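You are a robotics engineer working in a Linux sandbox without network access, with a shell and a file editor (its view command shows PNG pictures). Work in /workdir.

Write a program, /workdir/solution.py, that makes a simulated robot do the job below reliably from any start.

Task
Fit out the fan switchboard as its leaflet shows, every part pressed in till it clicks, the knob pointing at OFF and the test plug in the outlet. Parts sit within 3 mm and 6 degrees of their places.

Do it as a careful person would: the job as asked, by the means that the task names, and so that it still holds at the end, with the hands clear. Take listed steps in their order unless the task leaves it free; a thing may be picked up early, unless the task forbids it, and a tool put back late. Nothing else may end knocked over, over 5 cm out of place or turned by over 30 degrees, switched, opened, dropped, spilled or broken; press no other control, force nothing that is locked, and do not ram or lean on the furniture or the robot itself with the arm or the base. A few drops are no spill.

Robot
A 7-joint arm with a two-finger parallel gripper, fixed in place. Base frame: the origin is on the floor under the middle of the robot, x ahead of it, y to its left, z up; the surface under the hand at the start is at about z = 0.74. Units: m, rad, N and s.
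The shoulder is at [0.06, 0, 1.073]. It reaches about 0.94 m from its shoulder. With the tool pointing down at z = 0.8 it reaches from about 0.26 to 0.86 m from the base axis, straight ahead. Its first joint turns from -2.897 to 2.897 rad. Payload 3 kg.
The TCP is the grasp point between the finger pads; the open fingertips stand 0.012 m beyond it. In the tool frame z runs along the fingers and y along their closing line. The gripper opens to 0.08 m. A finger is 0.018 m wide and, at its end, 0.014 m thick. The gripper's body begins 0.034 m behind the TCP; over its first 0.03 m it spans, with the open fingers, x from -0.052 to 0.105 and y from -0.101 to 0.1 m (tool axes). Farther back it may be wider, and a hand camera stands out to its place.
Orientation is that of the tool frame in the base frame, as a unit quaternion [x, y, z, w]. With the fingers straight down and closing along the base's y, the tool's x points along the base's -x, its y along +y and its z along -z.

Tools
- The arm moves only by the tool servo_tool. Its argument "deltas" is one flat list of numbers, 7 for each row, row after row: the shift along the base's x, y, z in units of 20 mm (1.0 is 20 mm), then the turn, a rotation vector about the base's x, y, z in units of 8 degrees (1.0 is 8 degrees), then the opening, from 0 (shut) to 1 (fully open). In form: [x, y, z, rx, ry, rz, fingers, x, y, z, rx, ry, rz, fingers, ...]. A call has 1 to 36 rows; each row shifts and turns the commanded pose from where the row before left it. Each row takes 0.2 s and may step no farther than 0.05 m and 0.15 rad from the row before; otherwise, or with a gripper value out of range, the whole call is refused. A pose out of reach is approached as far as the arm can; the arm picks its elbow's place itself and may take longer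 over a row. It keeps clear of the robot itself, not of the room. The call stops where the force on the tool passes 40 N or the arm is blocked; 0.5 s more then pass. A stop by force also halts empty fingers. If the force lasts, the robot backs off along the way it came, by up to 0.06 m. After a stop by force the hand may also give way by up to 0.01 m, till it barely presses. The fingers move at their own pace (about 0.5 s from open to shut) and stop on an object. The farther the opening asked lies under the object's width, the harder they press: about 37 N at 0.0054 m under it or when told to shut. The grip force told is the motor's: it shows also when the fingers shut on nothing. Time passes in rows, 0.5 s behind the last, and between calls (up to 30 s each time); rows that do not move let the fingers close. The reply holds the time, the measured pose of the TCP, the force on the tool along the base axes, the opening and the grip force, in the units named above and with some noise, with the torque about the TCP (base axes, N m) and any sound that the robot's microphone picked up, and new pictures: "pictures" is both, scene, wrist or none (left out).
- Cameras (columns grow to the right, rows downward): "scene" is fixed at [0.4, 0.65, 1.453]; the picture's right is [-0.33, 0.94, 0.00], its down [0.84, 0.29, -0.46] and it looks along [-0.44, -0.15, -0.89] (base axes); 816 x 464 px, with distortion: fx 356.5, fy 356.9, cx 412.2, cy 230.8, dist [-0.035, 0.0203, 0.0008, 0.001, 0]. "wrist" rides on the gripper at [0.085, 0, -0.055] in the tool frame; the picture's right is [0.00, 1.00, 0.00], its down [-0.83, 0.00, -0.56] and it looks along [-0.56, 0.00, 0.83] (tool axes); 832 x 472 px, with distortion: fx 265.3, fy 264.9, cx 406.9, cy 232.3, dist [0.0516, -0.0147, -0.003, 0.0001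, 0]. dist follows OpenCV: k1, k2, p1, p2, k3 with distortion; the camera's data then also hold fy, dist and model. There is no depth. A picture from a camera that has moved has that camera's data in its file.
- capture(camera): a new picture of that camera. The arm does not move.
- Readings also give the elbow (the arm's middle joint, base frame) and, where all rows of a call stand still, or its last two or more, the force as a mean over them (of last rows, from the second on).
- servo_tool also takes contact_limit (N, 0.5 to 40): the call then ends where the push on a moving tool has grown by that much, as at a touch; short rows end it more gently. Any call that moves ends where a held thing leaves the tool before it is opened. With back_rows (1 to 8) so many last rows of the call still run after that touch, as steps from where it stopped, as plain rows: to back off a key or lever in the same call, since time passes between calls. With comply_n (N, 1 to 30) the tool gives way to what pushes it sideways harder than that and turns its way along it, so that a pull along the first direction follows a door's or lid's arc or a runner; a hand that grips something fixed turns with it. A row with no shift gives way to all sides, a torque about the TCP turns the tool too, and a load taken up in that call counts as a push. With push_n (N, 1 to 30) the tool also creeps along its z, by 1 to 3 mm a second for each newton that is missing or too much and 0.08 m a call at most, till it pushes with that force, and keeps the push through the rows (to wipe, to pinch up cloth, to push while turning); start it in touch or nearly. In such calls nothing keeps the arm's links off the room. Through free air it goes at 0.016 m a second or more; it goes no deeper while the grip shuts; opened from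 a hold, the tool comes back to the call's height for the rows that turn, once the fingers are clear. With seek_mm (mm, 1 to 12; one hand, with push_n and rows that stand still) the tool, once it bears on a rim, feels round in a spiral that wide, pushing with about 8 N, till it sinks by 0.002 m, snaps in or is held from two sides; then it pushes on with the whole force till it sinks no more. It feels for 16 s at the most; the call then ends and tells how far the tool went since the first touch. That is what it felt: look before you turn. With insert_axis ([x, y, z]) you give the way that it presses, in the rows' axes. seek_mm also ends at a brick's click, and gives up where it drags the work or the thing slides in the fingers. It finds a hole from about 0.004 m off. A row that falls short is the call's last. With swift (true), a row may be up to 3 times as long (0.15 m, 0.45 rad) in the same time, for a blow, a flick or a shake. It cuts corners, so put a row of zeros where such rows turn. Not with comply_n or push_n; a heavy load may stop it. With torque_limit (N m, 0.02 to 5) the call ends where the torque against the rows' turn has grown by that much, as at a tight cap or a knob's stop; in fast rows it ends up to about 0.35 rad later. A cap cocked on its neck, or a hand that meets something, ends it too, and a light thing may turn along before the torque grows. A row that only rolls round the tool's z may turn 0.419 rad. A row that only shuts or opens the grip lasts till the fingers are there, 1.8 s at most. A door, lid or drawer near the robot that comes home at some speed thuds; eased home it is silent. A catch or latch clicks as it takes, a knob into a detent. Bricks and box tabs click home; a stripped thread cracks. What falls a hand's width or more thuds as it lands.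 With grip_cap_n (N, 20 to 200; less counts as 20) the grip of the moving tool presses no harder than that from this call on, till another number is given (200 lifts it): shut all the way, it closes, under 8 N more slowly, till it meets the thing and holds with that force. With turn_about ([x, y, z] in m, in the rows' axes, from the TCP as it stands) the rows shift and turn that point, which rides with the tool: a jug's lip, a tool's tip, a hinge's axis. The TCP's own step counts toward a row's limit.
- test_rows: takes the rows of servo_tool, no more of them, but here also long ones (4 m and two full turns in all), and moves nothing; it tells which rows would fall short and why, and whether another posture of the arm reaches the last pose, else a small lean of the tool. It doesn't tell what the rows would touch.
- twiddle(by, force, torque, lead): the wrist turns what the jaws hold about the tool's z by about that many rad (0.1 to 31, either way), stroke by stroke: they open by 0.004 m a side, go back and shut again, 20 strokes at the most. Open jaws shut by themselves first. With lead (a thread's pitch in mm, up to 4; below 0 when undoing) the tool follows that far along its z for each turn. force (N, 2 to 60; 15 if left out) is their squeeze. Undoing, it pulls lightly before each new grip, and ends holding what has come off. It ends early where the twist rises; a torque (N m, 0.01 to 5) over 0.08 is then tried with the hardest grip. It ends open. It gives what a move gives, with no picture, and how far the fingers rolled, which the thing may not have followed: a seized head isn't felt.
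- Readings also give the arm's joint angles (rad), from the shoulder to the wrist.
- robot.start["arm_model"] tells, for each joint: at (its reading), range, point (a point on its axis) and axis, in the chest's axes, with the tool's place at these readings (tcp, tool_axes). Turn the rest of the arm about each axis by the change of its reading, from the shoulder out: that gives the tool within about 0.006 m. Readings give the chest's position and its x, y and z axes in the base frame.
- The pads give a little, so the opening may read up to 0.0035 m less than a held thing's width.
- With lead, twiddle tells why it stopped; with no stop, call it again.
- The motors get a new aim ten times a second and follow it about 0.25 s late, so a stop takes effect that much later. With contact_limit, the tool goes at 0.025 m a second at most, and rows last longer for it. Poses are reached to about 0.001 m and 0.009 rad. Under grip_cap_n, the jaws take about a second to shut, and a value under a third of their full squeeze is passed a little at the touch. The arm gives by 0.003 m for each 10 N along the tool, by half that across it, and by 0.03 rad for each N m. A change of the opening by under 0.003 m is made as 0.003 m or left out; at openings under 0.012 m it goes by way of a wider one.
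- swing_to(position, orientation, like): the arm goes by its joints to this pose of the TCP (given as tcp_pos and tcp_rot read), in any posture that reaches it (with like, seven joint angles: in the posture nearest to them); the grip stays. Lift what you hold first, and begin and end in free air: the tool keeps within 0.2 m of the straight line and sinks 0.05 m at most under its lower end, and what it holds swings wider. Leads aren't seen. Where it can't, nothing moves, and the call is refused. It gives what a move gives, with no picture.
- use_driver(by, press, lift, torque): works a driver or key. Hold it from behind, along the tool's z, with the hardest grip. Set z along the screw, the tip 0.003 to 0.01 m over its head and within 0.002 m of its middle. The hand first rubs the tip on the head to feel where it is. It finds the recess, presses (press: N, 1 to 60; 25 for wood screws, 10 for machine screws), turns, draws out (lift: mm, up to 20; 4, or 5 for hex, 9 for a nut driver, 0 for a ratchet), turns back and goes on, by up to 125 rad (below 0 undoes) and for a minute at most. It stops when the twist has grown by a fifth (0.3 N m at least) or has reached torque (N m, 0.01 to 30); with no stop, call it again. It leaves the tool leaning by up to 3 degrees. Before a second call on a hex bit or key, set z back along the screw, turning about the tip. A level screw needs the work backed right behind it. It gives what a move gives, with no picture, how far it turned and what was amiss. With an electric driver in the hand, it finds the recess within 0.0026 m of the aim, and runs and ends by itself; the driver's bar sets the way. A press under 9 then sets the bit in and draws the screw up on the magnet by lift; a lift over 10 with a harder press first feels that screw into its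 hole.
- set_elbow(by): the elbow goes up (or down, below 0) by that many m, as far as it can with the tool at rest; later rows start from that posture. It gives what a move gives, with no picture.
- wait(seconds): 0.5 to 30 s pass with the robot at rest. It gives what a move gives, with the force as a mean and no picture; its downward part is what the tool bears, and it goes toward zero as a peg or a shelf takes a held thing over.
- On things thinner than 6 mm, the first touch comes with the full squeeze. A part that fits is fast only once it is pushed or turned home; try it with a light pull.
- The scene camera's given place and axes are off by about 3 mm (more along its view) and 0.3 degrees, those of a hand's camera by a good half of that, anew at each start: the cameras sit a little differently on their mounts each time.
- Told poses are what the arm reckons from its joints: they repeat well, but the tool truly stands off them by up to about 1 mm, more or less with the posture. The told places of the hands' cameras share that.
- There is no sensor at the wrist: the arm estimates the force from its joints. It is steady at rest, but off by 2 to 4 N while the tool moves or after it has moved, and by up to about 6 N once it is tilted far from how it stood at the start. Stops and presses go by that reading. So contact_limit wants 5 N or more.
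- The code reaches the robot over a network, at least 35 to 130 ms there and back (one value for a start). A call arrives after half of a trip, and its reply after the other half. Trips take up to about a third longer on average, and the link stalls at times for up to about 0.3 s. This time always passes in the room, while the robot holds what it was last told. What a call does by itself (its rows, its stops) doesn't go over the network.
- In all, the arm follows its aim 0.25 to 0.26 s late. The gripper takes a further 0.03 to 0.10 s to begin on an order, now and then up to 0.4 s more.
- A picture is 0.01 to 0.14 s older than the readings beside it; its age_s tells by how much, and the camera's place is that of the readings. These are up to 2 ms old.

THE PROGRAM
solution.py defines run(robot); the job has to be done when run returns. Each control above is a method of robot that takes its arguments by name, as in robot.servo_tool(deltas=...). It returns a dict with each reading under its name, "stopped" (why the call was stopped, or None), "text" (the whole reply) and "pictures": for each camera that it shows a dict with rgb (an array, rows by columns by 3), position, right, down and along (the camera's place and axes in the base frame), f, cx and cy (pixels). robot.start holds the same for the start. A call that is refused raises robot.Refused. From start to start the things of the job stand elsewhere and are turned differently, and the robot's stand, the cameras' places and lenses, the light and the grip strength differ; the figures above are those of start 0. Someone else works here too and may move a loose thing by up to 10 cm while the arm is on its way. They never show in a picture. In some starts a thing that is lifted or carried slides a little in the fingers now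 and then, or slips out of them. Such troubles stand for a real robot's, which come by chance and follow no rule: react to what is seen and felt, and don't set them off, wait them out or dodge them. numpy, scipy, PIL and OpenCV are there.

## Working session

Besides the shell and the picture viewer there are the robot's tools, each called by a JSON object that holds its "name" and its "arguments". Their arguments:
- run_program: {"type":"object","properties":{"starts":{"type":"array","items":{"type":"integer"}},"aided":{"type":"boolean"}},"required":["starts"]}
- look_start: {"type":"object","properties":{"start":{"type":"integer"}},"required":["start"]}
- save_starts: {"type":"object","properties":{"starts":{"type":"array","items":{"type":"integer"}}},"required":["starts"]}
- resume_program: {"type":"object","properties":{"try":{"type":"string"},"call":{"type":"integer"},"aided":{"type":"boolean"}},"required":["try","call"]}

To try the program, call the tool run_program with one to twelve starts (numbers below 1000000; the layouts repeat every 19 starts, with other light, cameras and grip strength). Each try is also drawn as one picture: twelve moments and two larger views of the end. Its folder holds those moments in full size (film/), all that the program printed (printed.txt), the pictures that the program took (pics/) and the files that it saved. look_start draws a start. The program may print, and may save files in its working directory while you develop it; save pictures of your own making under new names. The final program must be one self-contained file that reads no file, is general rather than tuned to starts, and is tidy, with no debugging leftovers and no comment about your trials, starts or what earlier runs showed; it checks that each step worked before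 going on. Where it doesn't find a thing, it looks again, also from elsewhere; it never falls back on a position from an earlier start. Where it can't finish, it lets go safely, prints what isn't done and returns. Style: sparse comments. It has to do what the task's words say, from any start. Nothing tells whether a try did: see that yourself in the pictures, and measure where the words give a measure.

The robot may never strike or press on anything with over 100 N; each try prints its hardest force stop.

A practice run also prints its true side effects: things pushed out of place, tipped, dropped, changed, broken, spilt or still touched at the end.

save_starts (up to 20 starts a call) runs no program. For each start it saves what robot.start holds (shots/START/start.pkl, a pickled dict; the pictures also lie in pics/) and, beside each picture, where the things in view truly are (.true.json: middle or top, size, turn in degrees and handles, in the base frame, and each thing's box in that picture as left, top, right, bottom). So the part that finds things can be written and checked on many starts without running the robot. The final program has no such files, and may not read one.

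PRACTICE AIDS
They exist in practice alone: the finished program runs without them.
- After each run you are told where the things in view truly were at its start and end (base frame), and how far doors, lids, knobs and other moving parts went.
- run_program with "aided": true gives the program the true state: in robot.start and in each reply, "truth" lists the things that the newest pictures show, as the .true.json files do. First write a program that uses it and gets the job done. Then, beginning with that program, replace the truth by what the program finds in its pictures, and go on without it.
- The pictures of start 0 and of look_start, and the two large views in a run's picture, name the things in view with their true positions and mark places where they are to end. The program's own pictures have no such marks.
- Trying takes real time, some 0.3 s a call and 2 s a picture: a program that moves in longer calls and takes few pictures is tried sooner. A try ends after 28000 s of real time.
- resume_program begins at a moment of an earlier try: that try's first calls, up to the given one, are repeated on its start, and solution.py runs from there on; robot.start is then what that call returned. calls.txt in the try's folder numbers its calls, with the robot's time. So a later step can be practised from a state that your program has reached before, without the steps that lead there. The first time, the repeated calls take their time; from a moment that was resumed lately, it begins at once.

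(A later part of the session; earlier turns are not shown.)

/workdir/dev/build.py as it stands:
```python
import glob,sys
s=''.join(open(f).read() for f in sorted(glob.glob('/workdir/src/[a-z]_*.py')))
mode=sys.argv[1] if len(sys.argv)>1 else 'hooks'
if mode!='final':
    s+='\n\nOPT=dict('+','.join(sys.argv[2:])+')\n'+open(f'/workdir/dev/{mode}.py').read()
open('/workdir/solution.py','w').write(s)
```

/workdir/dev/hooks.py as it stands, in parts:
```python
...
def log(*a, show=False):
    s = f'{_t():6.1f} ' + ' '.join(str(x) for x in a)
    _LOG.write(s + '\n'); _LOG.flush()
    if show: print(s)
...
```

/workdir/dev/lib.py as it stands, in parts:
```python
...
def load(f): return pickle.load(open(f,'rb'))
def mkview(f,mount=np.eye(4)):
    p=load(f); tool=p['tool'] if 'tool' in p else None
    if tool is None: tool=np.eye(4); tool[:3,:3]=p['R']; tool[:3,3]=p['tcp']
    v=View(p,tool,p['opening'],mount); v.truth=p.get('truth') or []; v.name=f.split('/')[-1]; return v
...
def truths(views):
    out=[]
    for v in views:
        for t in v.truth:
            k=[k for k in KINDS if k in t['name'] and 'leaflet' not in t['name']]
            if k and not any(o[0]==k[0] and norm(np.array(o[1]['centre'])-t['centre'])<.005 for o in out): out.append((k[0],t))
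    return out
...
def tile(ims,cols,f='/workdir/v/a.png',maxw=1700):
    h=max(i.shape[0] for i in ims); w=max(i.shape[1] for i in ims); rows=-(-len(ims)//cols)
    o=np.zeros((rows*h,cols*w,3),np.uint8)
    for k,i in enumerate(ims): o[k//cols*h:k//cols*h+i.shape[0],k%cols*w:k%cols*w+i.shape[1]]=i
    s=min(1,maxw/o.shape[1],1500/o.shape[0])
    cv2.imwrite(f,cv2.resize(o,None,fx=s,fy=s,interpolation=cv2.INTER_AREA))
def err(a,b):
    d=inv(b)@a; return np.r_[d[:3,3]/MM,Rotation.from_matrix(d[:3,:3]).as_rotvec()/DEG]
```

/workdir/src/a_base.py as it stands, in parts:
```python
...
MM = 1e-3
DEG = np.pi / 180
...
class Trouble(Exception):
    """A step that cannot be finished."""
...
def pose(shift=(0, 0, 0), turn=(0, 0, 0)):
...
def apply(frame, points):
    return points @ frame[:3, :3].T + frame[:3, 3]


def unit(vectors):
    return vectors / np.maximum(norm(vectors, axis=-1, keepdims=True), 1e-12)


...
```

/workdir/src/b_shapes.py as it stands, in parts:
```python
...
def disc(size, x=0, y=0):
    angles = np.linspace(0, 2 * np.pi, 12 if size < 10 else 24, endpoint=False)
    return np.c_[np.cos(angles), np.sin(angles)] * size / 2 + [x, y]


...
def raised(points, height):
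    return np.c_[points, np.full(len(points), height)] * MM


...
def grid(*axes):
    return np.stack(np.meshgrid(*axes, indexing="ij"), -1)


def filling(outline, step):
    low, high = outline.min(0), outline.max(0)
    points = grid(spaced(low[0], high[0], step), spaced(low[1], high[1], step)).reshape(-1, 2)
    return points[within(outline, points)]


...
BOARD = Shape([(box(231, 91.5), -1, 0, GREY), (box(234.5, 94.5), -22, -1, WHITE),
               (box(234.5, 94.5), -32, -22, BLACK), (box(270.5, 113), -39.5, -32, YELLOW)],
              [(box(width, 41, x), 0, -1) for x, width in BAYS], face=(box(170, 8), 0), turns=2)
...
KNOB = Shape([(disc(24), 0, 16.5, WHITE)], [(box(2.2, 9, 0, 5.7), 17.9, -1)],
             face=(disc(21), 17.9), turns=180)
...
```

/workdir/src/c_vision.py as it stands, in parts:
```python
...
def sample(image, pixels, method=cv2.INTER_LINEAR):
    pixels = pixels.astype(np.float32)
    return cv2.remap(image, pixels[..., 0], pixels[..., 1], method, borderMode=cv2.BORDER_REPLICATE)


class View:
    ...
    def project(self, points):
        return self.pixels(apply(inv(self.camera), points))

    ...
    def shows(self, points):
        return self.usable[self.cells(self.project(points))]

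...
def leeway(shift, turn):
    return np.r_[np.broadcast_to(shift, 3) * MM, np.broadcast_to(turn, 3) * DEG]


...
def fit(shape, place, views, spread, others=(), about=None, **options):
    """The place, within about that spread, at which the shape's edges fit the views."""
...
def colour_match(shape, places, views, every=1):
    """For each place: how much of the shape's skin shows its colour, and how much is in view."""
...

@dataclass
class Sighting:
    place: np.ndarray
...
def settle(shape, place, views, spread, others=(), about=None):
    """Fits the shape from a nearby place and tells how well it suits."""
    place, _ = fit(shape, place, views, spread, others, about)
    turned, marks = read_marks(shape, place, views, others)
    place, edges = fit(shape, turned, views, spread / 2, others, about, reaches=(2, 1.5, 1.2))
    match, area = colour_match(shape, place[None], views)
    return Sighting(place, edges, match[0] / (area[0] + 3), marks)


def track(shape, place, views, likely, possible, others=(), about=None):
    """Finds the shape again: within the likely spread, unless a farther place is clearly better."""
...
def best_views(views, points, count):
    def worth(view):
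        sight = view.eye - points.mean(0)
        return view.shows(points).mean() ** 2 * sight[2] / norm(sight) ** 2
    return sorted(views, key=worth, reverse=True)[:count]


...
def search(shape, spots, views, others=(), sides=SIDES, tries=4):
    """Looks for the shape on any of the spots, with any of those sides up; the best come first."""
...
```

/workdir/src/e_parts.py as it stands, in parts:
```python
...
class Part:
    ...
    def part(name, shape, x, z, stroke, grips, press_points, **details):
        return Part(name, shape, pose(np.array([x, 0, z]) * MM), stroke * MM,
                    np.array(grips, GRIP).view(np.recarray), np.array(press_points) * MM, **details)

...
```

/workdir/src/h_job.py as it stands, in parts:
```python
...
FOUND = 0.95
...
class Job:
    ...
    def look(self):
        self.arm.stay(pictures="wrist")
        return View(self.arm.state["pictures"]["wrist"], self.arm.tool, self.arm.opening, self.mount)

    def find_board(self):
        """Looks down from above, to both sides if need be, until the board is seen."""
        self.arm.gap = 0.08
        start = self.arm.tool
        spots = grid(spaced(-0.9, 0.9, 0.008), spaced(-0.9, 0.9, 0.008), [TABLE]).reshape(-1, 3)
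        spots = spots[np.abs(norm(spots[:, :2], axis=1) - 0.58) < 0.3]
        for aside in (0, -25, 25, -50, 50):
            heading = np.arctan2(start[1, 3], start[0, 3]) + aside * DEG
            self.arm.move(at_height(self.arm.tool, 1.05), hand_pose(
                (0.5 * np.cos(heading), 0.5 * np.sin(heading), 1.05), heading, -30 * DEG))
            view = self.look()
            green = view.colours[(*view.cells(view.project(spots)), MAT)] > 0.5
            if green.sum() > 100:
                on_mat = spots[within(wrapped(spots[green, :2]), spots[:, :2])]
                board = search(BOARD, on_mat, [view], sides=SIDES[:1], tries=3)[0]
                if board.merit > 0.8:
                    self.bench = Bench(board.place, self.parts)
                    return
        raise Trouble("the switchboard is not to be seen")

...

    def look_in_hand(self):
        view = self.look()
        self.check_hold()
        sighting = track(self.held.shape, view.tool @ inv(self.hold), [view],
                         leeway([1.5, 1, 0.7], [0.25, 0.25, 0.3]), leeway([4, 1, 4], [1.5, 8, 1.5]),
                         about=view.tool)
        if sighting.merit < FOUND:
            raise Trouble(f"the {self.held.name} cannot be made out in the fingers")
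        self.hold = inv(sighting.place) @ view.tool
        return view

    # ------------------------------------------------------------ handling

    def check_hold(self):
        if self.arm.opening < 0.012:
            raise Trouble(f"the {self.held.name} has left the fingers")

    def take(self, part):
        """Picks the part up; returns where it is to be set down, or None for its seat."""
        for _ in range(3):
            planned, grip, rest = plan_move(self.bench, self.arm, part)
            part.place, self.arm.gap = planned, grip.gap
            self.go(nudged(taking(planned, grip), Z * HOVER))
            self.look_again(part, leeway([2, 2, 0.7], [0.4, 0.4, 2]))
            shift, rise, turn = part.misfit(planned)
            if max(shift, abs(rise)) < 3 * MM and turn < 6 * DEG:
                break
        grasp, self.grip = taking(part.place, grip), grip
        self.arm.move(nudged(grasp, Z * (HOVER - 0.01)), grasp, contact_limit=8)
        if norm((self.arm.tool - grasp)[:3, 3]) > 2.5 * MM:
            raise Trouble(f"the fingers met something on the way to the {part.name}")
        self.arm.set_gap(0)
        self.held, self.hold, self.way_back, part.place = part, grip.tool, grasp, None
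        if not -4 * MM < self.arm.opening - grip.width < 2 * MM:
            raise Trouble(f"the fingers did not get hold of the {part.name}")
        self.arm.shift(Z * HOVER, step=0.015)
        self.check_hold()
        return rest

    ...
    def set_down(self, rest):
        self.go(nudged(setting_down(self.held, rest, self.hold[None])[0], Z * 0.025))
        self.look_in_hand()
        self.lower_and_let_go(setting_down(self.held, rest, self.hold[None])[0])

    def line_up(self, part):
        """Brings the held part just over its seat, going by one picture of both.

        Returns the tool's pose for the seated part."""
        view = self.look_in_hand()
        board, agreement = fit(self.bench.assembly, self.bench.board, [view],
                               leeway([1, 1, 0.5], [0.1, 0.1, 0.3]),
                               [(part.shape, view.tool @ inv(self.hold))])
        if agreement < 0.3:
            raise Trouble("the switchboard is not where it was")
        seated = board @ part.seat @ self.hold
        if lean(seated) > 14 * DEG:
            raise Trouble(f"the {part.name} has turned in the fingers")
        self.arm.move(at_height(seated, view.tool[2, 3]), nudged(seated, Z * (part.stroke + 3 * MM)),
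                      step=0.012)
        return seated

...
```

View /workdir/v/a.png

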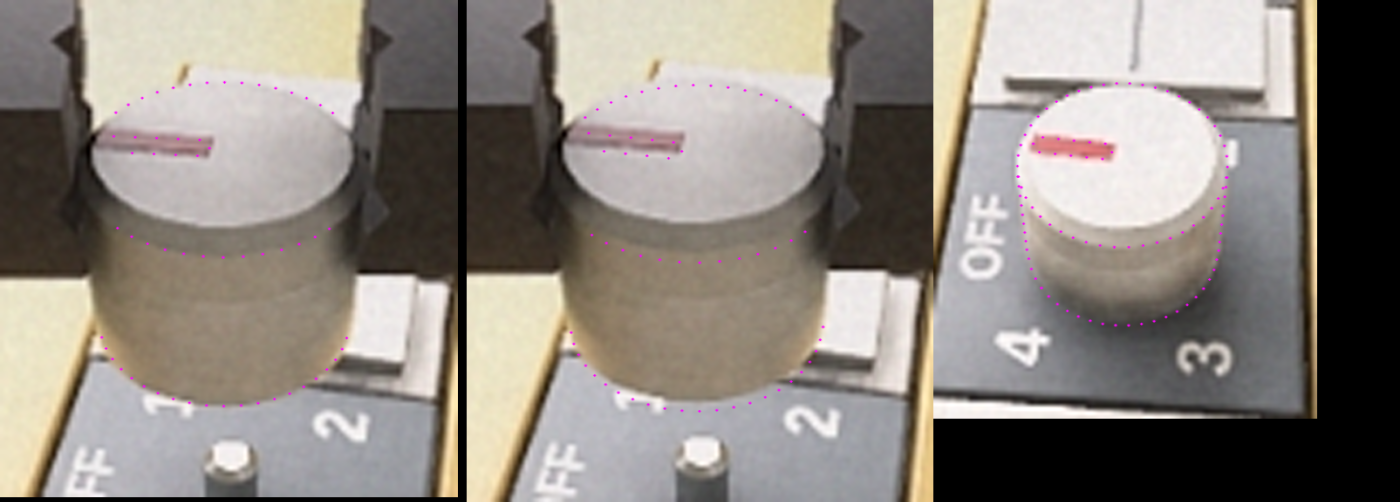

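```bash
cd /workdir && grep -h -A3 "line_up knob" runs/017_start0/log.txt | cut -c1-150; grep -h -B2 "home knob" runs/017_start0/log.txt | cut -c1-150; sed -n '/take knob/,/insert knob/p' runs/017_start0/log.txt | grep "view\|track"; cat > dev/tknob3.py <<'E'
exec(open('/workdir/dev/lib.py').read())
def along_pointer(place, view):
    points = raised(filling(disc(21), 0.25), 17.9)
    red, green, _ = sample(view.tones, view.project(apply(place, points))[None])[0].T
    redness = red - green - np.median(red - green)
    weights = np.clip(redness / np.percentile(redness, 98.5) - 0.4, 0, 0.2)
    (xx, xy), (_, yy) = np.cov(points[:, :2].T, aweights=weights)
    return place @ pose(turn=Z * np.arctan2(-2 * xy, yy - xx) / 2)
for R,n,pl,tr in (('016_start9',51,[-120.2,-107,-40.1,0,0,-129],-129),('016_start9',52,[-0.6,0.7,41.6,0,0.2,0],-3),('016_start9',53,[-0.4,-0.6,11.6,0,0.1,-5],-5),
   ('017_start3',40,[-92.2,214.3,-39.6,0,0,86],88),('017_start3',41,[0.5,0.5,41.5,0,0.3,0],2.2),('017_start3',42,[-0.4,-0.2,12.4,0,0,-4],-4)):
    R='/workdir/runs/'+R+'/'
    p=load(R+f'v{n:03d}.pkl'); v=mkview(R+f'v{n:03d}.pkl',p['mount'])
    pl=np.array(pl,float); place=p['board']@pose(pl[:3]*MM,pl[3:]*DEG)
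    place,_=fit(KNOB,place,[v],leeway([1.5,1.5,.7],.3))
    print(n,err(along_pointer(place,v),p['board'])[5].round(1),'truth',tr)
L=load('/workdir/dev/label.pkl'); es=[]
for n in range(19):
    b,m,th=L[n]
    vs=[mkview(f,m) for f in sorted(glob.glob(f'/workdir/data/{n}/*.pkl'))]
    t=[t for k,t in truths(vs) if k=='knob'][0]
    pl=[x for x in th if x[0]=='knob'][0][1]
    vs=[v for v in best_views(vs,apply(pl,KNOB.corners),3) if v.shows(apply(pl,KNOB.corners)).all()]
    pl=pose(pl[:3,3],Z*t['yaw']*DEG)
    for v in vs:
        s=settle(KNOB,pl,[v],leeway([2,2,.7],[.4,.4,2])); es.append([err(s.place,pl)[5],err(along_pointer(s.place,v),pl)[5]])
    if n==3: print(t,np.array(es[-3:]))
print(np.std(es,0),np.abs(es).max(0))
E
OMP_NUM_THREADS=1 python3 dev/tknob3.py
```

```text
 308.5 line_up knob (call 152)
 309.5    #153 n2 {'pictures': 'wrist'} [   0.5    1.2   59.  -127.5  126.9   -0.1] miss [ 0.2  0.2 -0.  -0.  -0.  -0.2] F [-0.6, 0.9, -0.1] op 23.0 
 309.5   view 36
 309.5   track [ 0.2  1.9 40.5  1.5 -0.1  0.1] moved [-0.4  0.7 -0.5  1.5  0.1 -0.1] e0.86 c0.71 m0.63
 318.7   view 37
 318.7   track [-0.2  0.1 12.   0.1  0.1 -0.2] moved [-0.2  0.1  1.   0.1  0.1 -0.2] e0.80 c0.80 m0.88
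 318.7  home knob click [-0.2  0.1  1.   0.1  0.1 -0.2]
 298.0   view 35
 298.0   track [-174.5 -147.1  -38.6   -0.1    1.4  137.9] moved [ 0.2 -0.2  0.4  0.2 -0.1 -0.1] e0.93 c0.91 m0.88
51 -129.9 truth -129
52 -3.3 truth -3
53 -5.3 truth -5
40 87.6 truth 88
41 1.2 truth 2.2
42 -4.4 truth -4
{'name': 'speed knob', 'centre': [0.732, -0.369, 0.749], 'size': [0.024, 0.024, 0.018], 'yaw': -47.0, 'tilt': 0, 'foot_top_z': [0.74, 0.757]} [[-0.49 -0.29]
 [-0.37 -0.33]
 [ 0.27 -4.1 ]]
[0.71 1.37] [2.47 5.84]
```

```bash
cd /workdir && cat > dev/ed.py <<'E'
class F:
    def __init__(s,n): s.n='/workdir/src/'+n; s.t=open(s.n).read()
    def __enter__(s): return s
    def __exit__(s,e,*a):
        if e is None: open(s.n,'w').write(s.t)
    def rep(s,a,b):
        assert s.t.count(a)==1,(s.t.count(a),a)
        s.t=s.t.replace(a,b)
    def between(s,a,b,new):
        i=s.t.index(a); j=s.t.index(b,i); s.t=s.t[:i]+new+s.t[j:]
E
python3 - <<'E'
exec(open('/workdir/dev/ed.py').read())
with F('c_vision.py') as f:
    f.rep('''@dataclass
class Sighting:''','''def along_pointer(place, view):
    """The knob's place, turned so that its y runs along the red pointer."""
    points = raised(filling(KNOB.face[0], 0.25), KNOB.face[1])
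    red, green, _ = sample(view.tones, view.project(apply(place, points))[None])[0].T
    redness = red - green - np.median(red - green)
    weights = np.clip(redness / np.percentile(redness, 98.5) - 0.4, 1e-9, 0.2)
    (xx, xy), (_, yy) = np.cov(points[:, :2].T, aweights=weights)
    return place @ pose(turn=Z * np.arctan2(-2 * xy, yy - xx) / 2)


@dataclass
class Sighting:''')
    f.rep('''    match, area = colour_match(shape, place[None], views)
    return Sighting''','''    if shape is KNOB and marks > 0.3:
        place = along_pointer(place, views[0])
    match, area = colour_match(shape, place[None], views)
    return Sighting''')
with F('h_job.py') as f:
    f.between('    def look_in_hand(self):','    # ------------------------------------------------------------ handling','''    def look_in_hand(self, view):
        """Puts right how the part is held: squared by the fingers, or as it lay before."""
        self.check_hold()
        squared, as_it_lay = (
            track(self.held.shape, view.tool @ inv(hold), [view],
                  leeway([1.5, 1, 0.7], [0.25, 0.25, 0.3]), leeway([4, 1, 4], [1.5, 8, 1.5]),
                  about=view.tool) for hold in (self.grip.tool, self.hold))
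        sighting = as_it_lay if as_it_lay.merit > squared.merit + 0.08 else squared
        if sighting.merit > FOUND:
            self.hold = inv(sighting.place) @ view.tool
        return sighting.merit > FOUND

''')
    f.rep('''        self.held, self.hold, self.way_back, part.place = part, grip.tool, grasp, None
''','''        self.held, self.hold, self.way_back = part, inv(part.place) @ grasp, grasp
        part.place = None
''')
    f.rep('''        self.look_in_hand()
        self.lower''','''        self.look_in_hand(self.look())
        self.lower''')
    f.rep('''        view = self.look_in_hand()
''','''        view = self.look()
        if not self.look_in_hand(view):
            raise Trouble(f"the {part.name} cannot be made out in the fingers")
''')
E
cat > dev/sum.py <<'E'
# usage: sum.py RUNGLOB [part]  -> compact log
import sys,glob,re
for d in sorted(glob.glob('/workdir/runs/'+sys.argv[1])):
    L=open(d+'/log.txt').read().splitlines()
    if len(sys.argv)>2:
        i=next(k for k,l in enumerate(L) if 'advance '+sys.argv[2] in l); j=next((k for k in range(i,len(L)) if 'advance ' in L[k] and sys.argv[2] not in L[k]),len(L))
        L=L[i:j]
    for l in L:
        if re.search(r"#\d+ n\d+ (\{'pictures| \[)",l) and 'stopped' not in l and 'heard' not in l: continue
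        l=re.sub(r' +',' ',l).replace("{'push_n': 26, 'seek_mm': 3, 'insert_axis': [0, 0, -1]}",'SEEK').replace('the tool went since the first touch','went').replace('[ ','[')
        print(l[:200])
E
python3 dev/build.py hooks
```

```text
(no output)
```

{"name": "run_program", "arguments": {"starts": [1,2,4,5]}}

```text
start 1: the program ran to its end; ended at 359 s after 176 calls; force stops 2, the hardest at 40 N; side effects: none; picture: runs/018_start1/film.png
truly, at the start (base frame, m): black fuse module middle [0.543, -0.028, 0.758], turned -163.0 degrees; red lamp module middle [0.455, -0.335, 0.755], turned -34.0 degrees; white switch module middle [0.281, -0.217, 0.756], turned 87.0 degrees; grey regulator module middle [0.366, -0.108, 0.759], turned -3.0 degrees; white switch module middle [0.253, -0.279, 0.756], turned 123.0 degrees; white outlet module middle [0.478, 0.041, 0.754], turned -139.0 degrees; cover frame middle [0.63, -0.219, 0.745], turned -108.0 degrees; speed knob middle [0.459, -0.071, 0.749], turned 158.0 degrees; orange test plug middle [0.403, -0.43, 0.761], turned -4.0 degrees; yellow scrap tray middle [0.622, 0.064, 0.752], turned -135.0 degrees; cracked impeller middle [0.751, -0.054, 0.756], turned -135.0 degrees
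truly, at the end (base frame, m): black fuse module middle [0.501, -0.156, 0.78], turned -135.0 degrees; red lamp module middle [0.485, -0.172, 0.778], turned 45.0 degrees; white switch module middle [0.422, -0.236, 0.778], turned 45.0 degrees; grey regulator module middle [0.446, -0.212, 0.782], turned -135.0 degrees; white switch module middle [0.47, -0.188, 0.778], turned -136.0 degrees; white outlet module middle [0.398, -0.26, 0.777], turned -134.0 degrees; cover frame middle [0.446, -0.212, 0.785], turned 45.0 degrees; speed knob middle [0.446, -0.212, 0.8], turned -134.0 degrees; orange test plug middle [0.399, -0.26, 0.796], turned -134.0 degrees; red t-shirt middle [0.18, -0.474, 0.757], its own corners (two of the hem, then the upper outer ends) [[0.206, -0.583, 0.757], [0.267, -0.439, 0.753], [0.093, -0.312, 0.761], [0.06, -0.408, 0.784]], the middle of its top edge [0.119, -0.469, 0.741], 36% lying open; switchboard leaflet middle [0.712, -0.445, 0.873], turned -136.0 degrees; yellow scrap tray middle [0.622, 0.064, 0.752], turned -135.0 degrees
All parts have clicked home.
 358.6 end {'calls': 176, 'views': 40}

start 2: the program ran to its end; ended at 426 s after 214 calls; force stops 1, the hardest at 40 N; side effects: none; picture: runs/018_start2/film.png
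truly, at the start (base frame, m): black fuse module middle [0.134, 0.399, 0.758], turned 179.0 degrees; red lamp module middle [0.232, 0.351, 0.755], turned -108.0 degrees; white switch module middle [0.085, 0.508, 0.756], turned -138.0 degrees; grey regulator module middle [0.299, 0.292, 0.759], turned -104.0 degrees; white switch module middle [0.373, 0.356, 0.756], turned -4.0 degrees; white outlet module middle [0.002, 0.535, 0.754], turned -139.0 degrees; cover frame middle [0.292, 0.614, 0.745], turned -43.0 degrees; speed knob middle [0.123, 0.652, 0.749], turned -43.0 degrees; orange test plug middle [0.447, 0.532, 0.761], turned -43.0 degrees; yellow scrap tray middle [-0.028, 0.658, 0.752], turned -45.0 degrees
truly, at the end (base frame, m): black fuse module middle [0.192, 0.536, 0.78], turned 135.0 degrees; red lamp module middle [0.208, 0.521, 0.778], turned -45.0 degrees; white switch module middle [0.224, 0.505, 0.778], turned -45.0 degrees; grey regulator module middle [0.248, 0.481, 0.782], turned -45.0 degrees; white switch module middle [0.272, 0.457, 0.778], turned 135.0 degrees; white outlet module middle [0.295, 0.433, 0.777], turned -45.0 degrees; cover frame middle [0.248, 0.481, 0.785], turned 135.0 degrees; speed knob middle [0.248, 0.481, 0.8], turned -46.0 degrees; orange test plug middle [0.296, 0.434, 0.796], turned -45.0 degrees; switchboard leaflet middle [0.474, 0.734, 0.873], turned -49.0 degrees; red t-shirt middle [0.509, 0.215, 0.757], its own corners (two of the hem, then the upper outer ends) [[0.619, 0.241, 0.757], [0.474, 0.302, 0.753], [0.348, 0.128, 0.761], [0.444, 0.095, 0.784]], the middle of its top edge [0.504, 0.154, 0.741], 36% lying open; yellow scrap tray middle [-0.028, 0.658, 0.752], turned -45.0 degrees
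 239.6 TROUBLE the arm was stopped on its way
All parts have clicked home.
 425.9 end {'calls': 214, 'views': 50}

start 4: the program ran to its end; ended at 405 s after 197 calls; force stops 2, the hardest at 40 N; side effects: none; picture: runs/018_start4/film.png
truly, at the start (base frame, m): black fuse module middle [0.107, 0.603, 0.758], turned -138.0 degrees; red lamp module middle [0.425, 0.408, 0.755], turned 178.0 degrees; white switch module middle [0.053, 0.448, 0.756], turned -124.0 degrees; grey regulator module middle [0.353, 0.285, 0.759], turned 123.0 degrees; white switch module middle [0.038, 0.556, 0.756], turned 102.0 degrees; white outlet module middle [0.123, 0.39, 0.754], turned 85.0 degrees; cover frame middle [0.302, 0.657, 0.745], turned -43.0 degrees; speed knob middle [0.075, 0.52, 0.749], turned -45.0 degrees; orange test plug middle [0.459, 0.531, 0.761], turned -76.0 degrees; red t-shirt middle [0.509, 0.215, 0.757], its own corners (two of the hem, then the upper outer ends) [[0.619, 0.241, 0.757], [0.474, 0.302, 0.753], [0.348, 0.128, 0.761], [0.444, 0.095, 0.784]], the middle of its top edge [0.504, 0.154, 0.741], 36% lying open
truly, at the end (base frame, m): black fuse module middle [0.192, 0.537, 0.78], turned -45.0 degrees; red lamp module middle [0.208, 0.521, 0.778], turned -45.0 degrees; white switch module middle [0.272, 0.457, 0.778], turned -45.0 degrees; grey regulator module middle [0.248, 0.481, 0.782], turned -45.0 degrees; white switch module middle [0.224, 0.505, 0.778], turned 135.0 degrees; white outlet module middle [0.295, 0.433, 0.777], turned -46.0 degrees; cover frame middle [0.248, 0.481, 0.785], turned -45.0 degrees; speed knob middle [0.248, 0.481, 0.8], turned -45.0 degrees; orange test plug middle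 [0.296, 0.434, 0.796], turned -46.0 degrees; red t-shirt middle [0.509, 0.215, 0.757], its own corners (two of the hem, then the upper outer ends) [[0.619, 0.241, 0.757], [0.474, 0.302, 0.753], [0.348, 0.128, 0.761], [0.444, 0.095, 0.784]], the middle of its top edge [0.504, 0.154, 0.741], 36% lying open; switchboard leaflet middle [0.46, 0.763, 0.873], turned -41.0 degrees; yellow scrap tray middle [-0.028, 0.658, 0.752], turned -45.0 degrees
  61.6 TROUBLE the fuse is not where it was
All parts have clicked home.
 404.9 end {'calls': 197, 'views': 48}

start 5: the program ran to its end; ended at 369 s after 237 calls; force stops 2, the hardest at 40 N; side effects: none; picture: runs/018_start5/film.png
truly, at the start (base frame, m): black fuse module middle [0.53, 0.095, 0.758], turned -22.0 degrees; red lamp module middle [0.529, 0.325, 0.755], turned -2.0 degrees; white switch module middle [0.495, 0.177, 0.756], turned 127.0 degrees; grey regulator module middle [0.628, -0.012, 0.759], turned 82.0 degrees; white switch module middle [0.481, 0.351, 0.756], turned 158.0 degrees; white outlet module middle [0.726, 0.373, 0.754], turned -47.0 degrees; cover frame middle [0.764, 0.183, 0.745], turned -88.0 degrees; speed knob middle [0.481, 0.258, 0.749], turned 68.0 degrees; orange test plug middle [0.786, 0.013, 0.762], turned 165.0 degrees; yellow scrap tray middle [0.545, 0.485, 0.752], turned -90.0 degrees
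truly, at the end (base frame, m): black fuse module middle [0.615, 0.086, 0.78], turned -90.0 degrees; red lamp module middle [0.615, 0.109, 0.777], turned 90.0 degrees; white switch module middle [0.495, 0.177, 0.756], turned 127.0 degrees; grey regulator module middle [0.628, -0.012, 0.759], turned 82.0 degrees; white switch module middle [0.481, 0.351, 0.756], turned 158.0 degrees; white outlet module middle [0.726, 0.373, 0.754], turned -47.0 degrees; cover frame middle [0.764, 0.183, 0.745], turned -88.0 degrees; speed knob middle [0.481, 0.258, 0.749], turned 68.0 degrees; orange test plug middle [0.786, 0.013, 0.762], turned 165.0 degrees; switchboard leaflet middle [0.943, 0.159, 0.873], turned -93.0 degrees; red t-shirt middle [0.612, -0.208, 0.757], its own corners (two of the hem, then the upper outer ends) [[0.708, -0.267, 0.757], [0.649, -0.122, 0.753], [0.437, -0.155, 0.761], [0.481, -0.247, 0.784]], the middle of its top edge [0.565, -0.248, 0.741], 36% lying open; yellow scrap tray middle [0.545, 0.485, 0.752], turned -90.0 degrees; cracked impeller middle [0.72, 0.493, 0.756], turned -90.0 degrees
Stopped: the lamp did not click home.
Not fitted: lamp, first switch, second switch, regulator, outlet, cover frame, knob, test plug.
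 369.2 end {'calls': 237, 'views': 36}
```

```bash
cd /workdir && python3 dev/sum.py 018_start5 | head -80
```

```text
 3.7 view 1
 3.7 advance fuse (call 2)
 3.7 survey (call 2)
 9.0 view 2
 13.2 view 3
 16.6 view 4
 20.1 view 5
 24.0 view 6
 26.7 view 7
 30.6 view 8
 30.6 board [613.3 166.1 777.2] mount [0.6 1.7 0.1 0.2 -0.1 -0.1]
 30.6 fuse [-69.2 85.5 -39.5 -0.1 -0.8 68.2]
 30.6 lamp [160.3 86.4 -39.6 0.5 0.7 -91.7]
 30.6 first switch [186.9 135.1 -39.3 1.8 1. -112.4]
 30.6 second switch [12. 120.4 -39.1 0.2 0.8 37.2]
 30.6 regulator [-177. -12.9 -39.7 0.6 -0.3 -7.7]
 30.6 outlet [208.2 -112. -39.9 -0.5 -2.3 -137.1]
 30.6 cover frame [18.3 -149.5 -39.5 0.2 0.2 2.2]
 30.6 knob [93.6 135.1 -38.8 3.6 0.9 -22.1]
 30.6 test plug [-151.2 -169.1 -38.7 3.5 -6.8 74.4]
 30.6 take fuse (call 23)
 30.6 plan fuse grip [0. 0. -33. 0. 0. 0.] gap 58 rest None 0.1s
 63.8 view 9
 63.8 track [-69.2 84.3 -40.2 0.5 -0.2 -111.1] moved [1.1 0.5 -0.7 -0.1 -0.3 0.8] e0.60 c0.46 m0.00
 66.7 #27 n4 {'contact_limit': 8} [-69.4 83.8 -6.7 -148.2 -101.9 -0.5] miss [-0.4 0.2 -0.4 0.1 0.1 -0.1] F [-1.2, -0.4, 1.8] op 58.1 
 69.5 insert fuse (call 29)
 73.3 line_up fuse (call 30)
 74.2 view 10
 74.2 track [-76.5 0.5 18.7 1.1 -1.1 1.2] moved [3.2 0.7 -1.3 1.3 -1.3 1. ] e0.57 c0.95 m0.00
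 74.2 track [-70.5 -1.3 15.4 -0.8 -3.5 -0.9] moved [9.2 -1.3 -4.6 -0.8 -3.7 -1. ] e0.62 c0.95 m0.00
 81.0 #33 n2 SEEK [-77.5 -1. 14.9 -0.3 -179.8 0.4] miss [-3.2 -0.8 22.9 -1.1 -0.6 -0.8] F [-2.8, -1.2, 3.8] op 44.2 ['went: [0.0013, 0.0029, -0.018', 'stopped in row 2: it sank and bears again, or is 
 88.5 inspect fuse (call 41)
 89.5 view 11
 89.5 track [-75.5 -0.4 -19. -0.3 -0.9 -1.2] moved [-1.1 0.3 0.4 -1.4 0.2 -2.1] e0.61 c0.76 m0.00
 89.5 NOT HOME fuse no click [3.3 -0.4 -1. -0.3 -0.9 -1.2]
 89.5 advance fuse (call 42)
 89.5 take fuse (call 42)
 89.5 plan fuse grip [0. 0. -38. 0. 0. -90.] gap 35 rest [-128. 116. -39.5 0. -0. -90. ] 3.9s
 98.0 view 12
 98.0 track [-76.7 -2. -19.5 1.5 -0.4 -179.7] moved [1.1 1.6 -0.5 -0.1 0.1 1.6] e0.52 c0.60 m0.00
 100.8 #46 n4 {'contact_limit': 8} [-77.3 -1.8 18.1 126.7 127.5 0.1] miss [0. -0.2 0.4 -0.1 0.1 -0. ] F [-1.1, -0.2, 2.6] op 35.0 
 103.1 set_down (call 48)
 107.7 view 13
 107.7 track [-125.9 117.9 -17.6 0.1 -1. -89.8] moved [-1.3 1.7 -3.4 0.3 0.3 0.4] e0.67 c0.93 m0.00
 107.7 track [-124.9 118. -18.3 1.7 -2.2 -89.9] moved [-1. 2.6 -4.2 2.1 -0.4 0.3] e0.61 c0.92 m0.00
 109.4 #51 n1 {'contact_limit': 6} [-129.5 115.4 1.8 -0.3 -179.7 0.8] miss [0. 0.5 0.2 0.2 -0.1 -0.2] F [-1.1, -0.6, 1.9] op 20.7 
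 111.7 advance fuse (call 53)
 111.7 take fuse (call 53)
 111.7 plan fuse grip [0. 0. -33. 0. 0. 0.] gap 58 rest None 0.1s
 116.2 view 14
 116.2 track [-130. 114.9 -40.2 -0.1 -0.1 -89.6] moved [1.4 -2. -0.6 0. 0.1 0.2] e0.65 c0.63 m0.00
 119.0 #57 n4 {'contact_limit': 8} [-130. 114.8 -7.1 126.4 127.6 -0.5] miss [-0.2 0. -0.1 0. -0.3 -0.2] F [-1.1, -1.0, 3.1] op 57.8 
 121.8 insert fuse (call 59)
 125.2 line_up fuse (call 60)
 126.2 view 15
 126.2 track [-78.2 0. 21. 0.4 -0.2 -0.3] moved [1.3 1. 0.2 0.2 -0.2 -0.2] e0.53 c0.95 m0.00
 126.2 track [-77.2 -0.1 20.5 0.9 -0.9 -0.1] moved [2.3 0.9 -0.2 0.7 -0.9 0. ] e0.65 c0.95 m0.00
 147.2 #63 n2 SEEK [-73.3 -0.7 14.5 -3.3 179.8 -0.2] miss [-6.8 -0.9 21.2 -0.6 -0.9 -2.3] F [5.3, -0.2, 8.9] op 44.2 ['went: [0.0003, 0.0053, -0.000']
 154.2 inspect fuse (call 70)
 155.2 view 16
 155.2 track [-78.6 -0.1 -19.6 -0.1 0.1 -0. ] moved [0.2 -0.1 -1.6 -0.1 0.1 -0. ] e0.46 c0.73 m0.00
 155.2 home fuse click [0.2 -0.1 -1.6 -0.1 0.1 -0. ]
 155.2 advance lamp (call 71)
 155.2 take lamp (call 71)
 155.2 plan lamp grip [0. 0. -33. 0. 0. 0.] gap 58 rest None 0.1s
 159.8 view 17
 159.8 track [160.4 84.7 -40.7 0. 0.2 -92. ] moved [1.7 0.1 -1.1 -0. -0.6 -0.2] e0.73 c0.92 m0.00
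 162.7 #75 n4 {'contact_limit': 8} [160.6 84.8 -7.5 -129.3 -125. -0.6] miss [0.1 0.2 -0.2 -0.1 0.2 0. ] F [-0.7, 0.8, 1.6] op 58.1 
 165.5 insert lamp (call 77)
 169.3 line_up lamp (call 78)
 170.3 view 18
 170.3 track [-54.4 0.6 22. 0.8 0.3 0.7] moved [1.7 1.4 1.5 0.7 0.5 1. ] e0.71 c0.95 m0.00
 170.3 track [-54.4 0.8 22.1 1.1 0.3 1.3] moved [1.6 1.6 1.6 1.2 0.6 1.6] e0.68 c0.95 m0.00
 180.2 #81 n2 SEEK [-54.2 -2.9 31. 0.3 177.5 -1.3] miss [-3.1 -0.6 10.5 0.1 -2. -0.5] F [-0.4, 0.2, 2.3] op 44.2 ['went: [0.0006, 0.0033, -0.010', 'stopped in row 2: it sank and bears again, or is hel
 180.9 line_up lamp (call 82)
 181.8 view 19
 181.8 track [-55.3 -0.2 20.7 0.4 -6.8 -1. ] moved [2.1 1.5 2.6 1.3 -6.3 -0.1] e0.51 c0.91 m0.00
 181.8 track [-56.6 -0.3 21.2 -0.1 0. -0.1] moved [-0.9 0. 1.5 0.1 0.1 -0.1] e0.59 c0.96 m0.00
 186.4 #85 n2 SEEK [-57.3 -0.9 23.2 -1.3 -179.4 0.8] miss [-0. 0.6 10.7 -0.3 1.1 -0.2] F [-1.7, 0.8, 3.0] op 44.2 ['went: [0.0, 0.0004, -0.0063]', 'stopped in row 2: it sank and bears again, or is hel
 198.1 inspect lamp (call 98)Exception ignored on flushing sys.stdout:
BrokenPipeError: [Errno 32] Broken pipe
```

View /workdir/runs/018_start5/film.png

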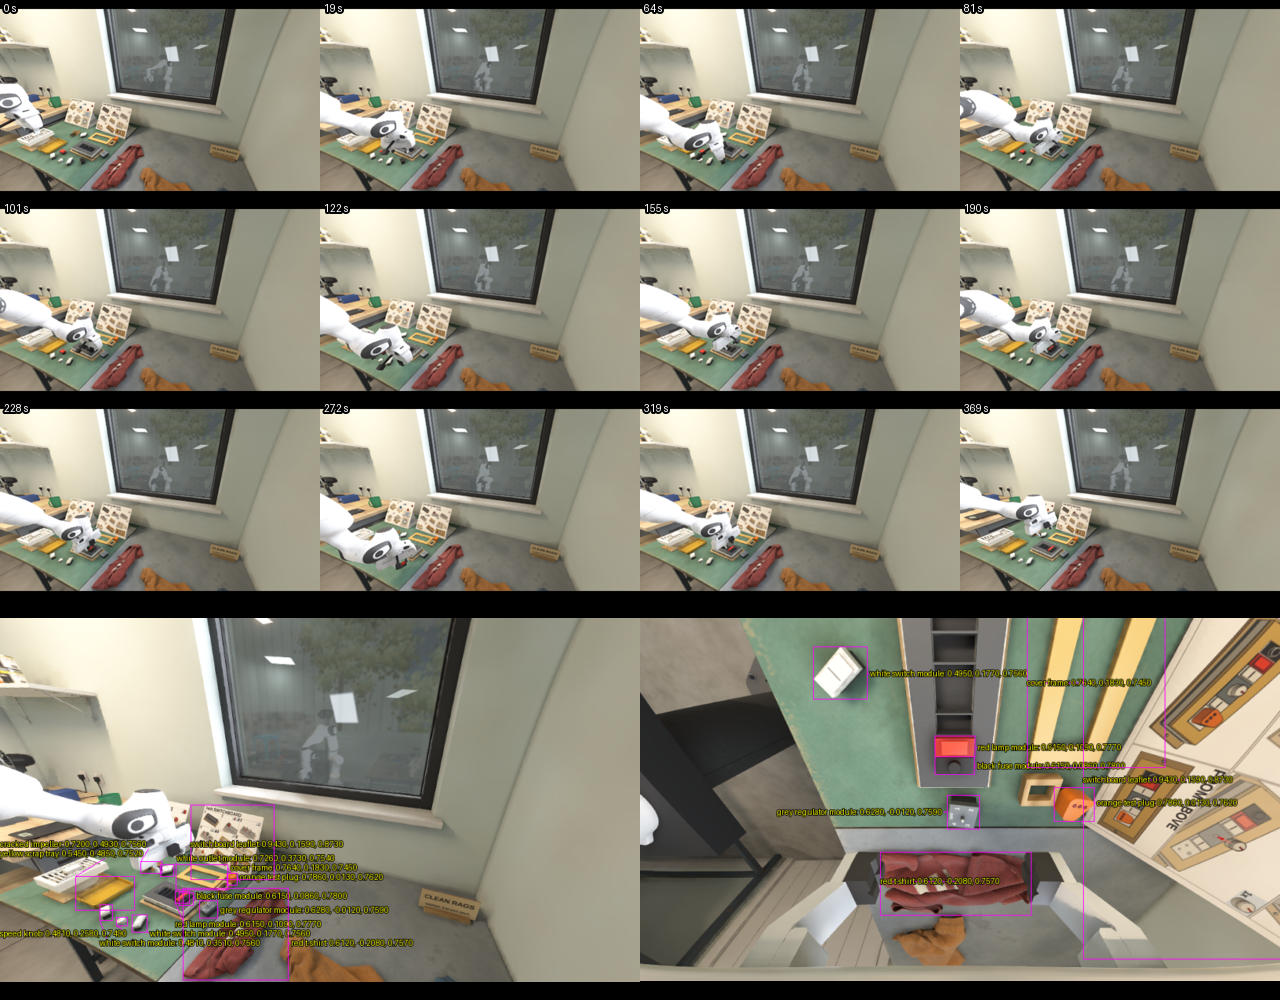

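```bash
cd /workdir && cat > dev/tflip.py <<'E'
exec(open('/workdir/dev/lib.py').read())
L=load('/workdir/dev/label.pkl')
sets=[]
for n in range(19):
    b,m,_=L[n]; sets.append((n,b,[mkview(f,m) for f in sorted(glob.glob(f'/workdir/data/{n}/s*.pkl'))])) if n%2==1 else 0
def run_sets():
    for d in sorted(glob.glob('/workdir/runs/01[78]*')):
        p=load(d+'/v009.pkl'); b=p['board']
        if b[:3,1]@b[:3,3]<0: b=b@pose(turn=Z*np.pi)
        yield d[-10:],b,[mkview(d+f'/v{i:03d}.pkl',p['mount']) for i in range(2,9)]
print([round(float(unit(L[n][0][:2,3])@L[n][0][:2,1]),2) for n in range(19)])
ims=[]
for n,b,vs in [*run_sets()]:
    out=[]
    for q in (b,b@pose(turn=Z*np.pi)):
        q,a=fit(BOARD,q,vs,leeway(2,.3)); out.append(a)
        old=BOARD.turns
        pts,tones=BOARD.pattern; lk=[]
        for v in vs:
            g=sample(v.tones[...,1],v.project(apply(q,pts))[None])[0]; lk.append(unit(g-g.mean())@unit(tones-tones.mean()))
        out.append(np.array(lk))
    print(n,'agree %.3f %.3f'%(out[0],out[2]),out[1],out[3])
    if 'start5' in n:
        for v in vs:
            G=grid(np.arange(-30,30,.25),np.arange(-100,100,.25),[0.])[:,:,0][...,[1,0,2]]*MM
            ims.append(sample(v.rgb,v.project(apply(b,G)),cv2.INTER_CUBIC).clip(0,255).astype(np.uint8)[::-1,:,::-1])
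tile(ims,2,maxw=1400)
E
OMP_NUM_THREADS=1 python3 dev/tflip.py
```

```text
[0.89, 0.94, 0.95, 0.96, 0.95, 0.96, 0.95, 0.99, 0.93, 0.98, 0.92, 0.94, 0.93, 0.95, 0.92, 0.98, 0.96, 0.92, 0.94]
017_start0 agree 0.750 0.737 [0.51 0.58 0.22 0.24 0.31 0.38 0.16] [0.45 0.49 0.23 0.23 0.28 0.36 0.14]
017_start3 agree 0.796 0.787 [0.42 0.59 0.3  0.21 0.41 0.39 0.13] [0.41 0.5  0.25 0.19 0.34 0.35 0.1 ]
018_start1 agree 0.750 0.742 [0.43 0.56 0.26 0.22 0.35 0.38 0.14] [0.38 0.47 0.24 0.19 0.3  0.34 0.11]
018_start2 agree 0.765 0.756 [0.55 0.52 0.3  0.31 0.32 0.2  0.1 ] [0.48 0.46 0.27 0.26 0.29 0.19 0.09]
018_start4 agree 0.737 0.730 [0.45 0.57 0.31 0.25 0.38 0.33 0.16] [0.42 0.49 0.3  0.16 0.32 0.33 0.13]
018_start5 agree 0.725 0.722 [0.41 0.52 0.2  0.22 0.36 0.39 0.19] [0.38 0.45 0.2  0.15 0.33 0.38 0.15]
```

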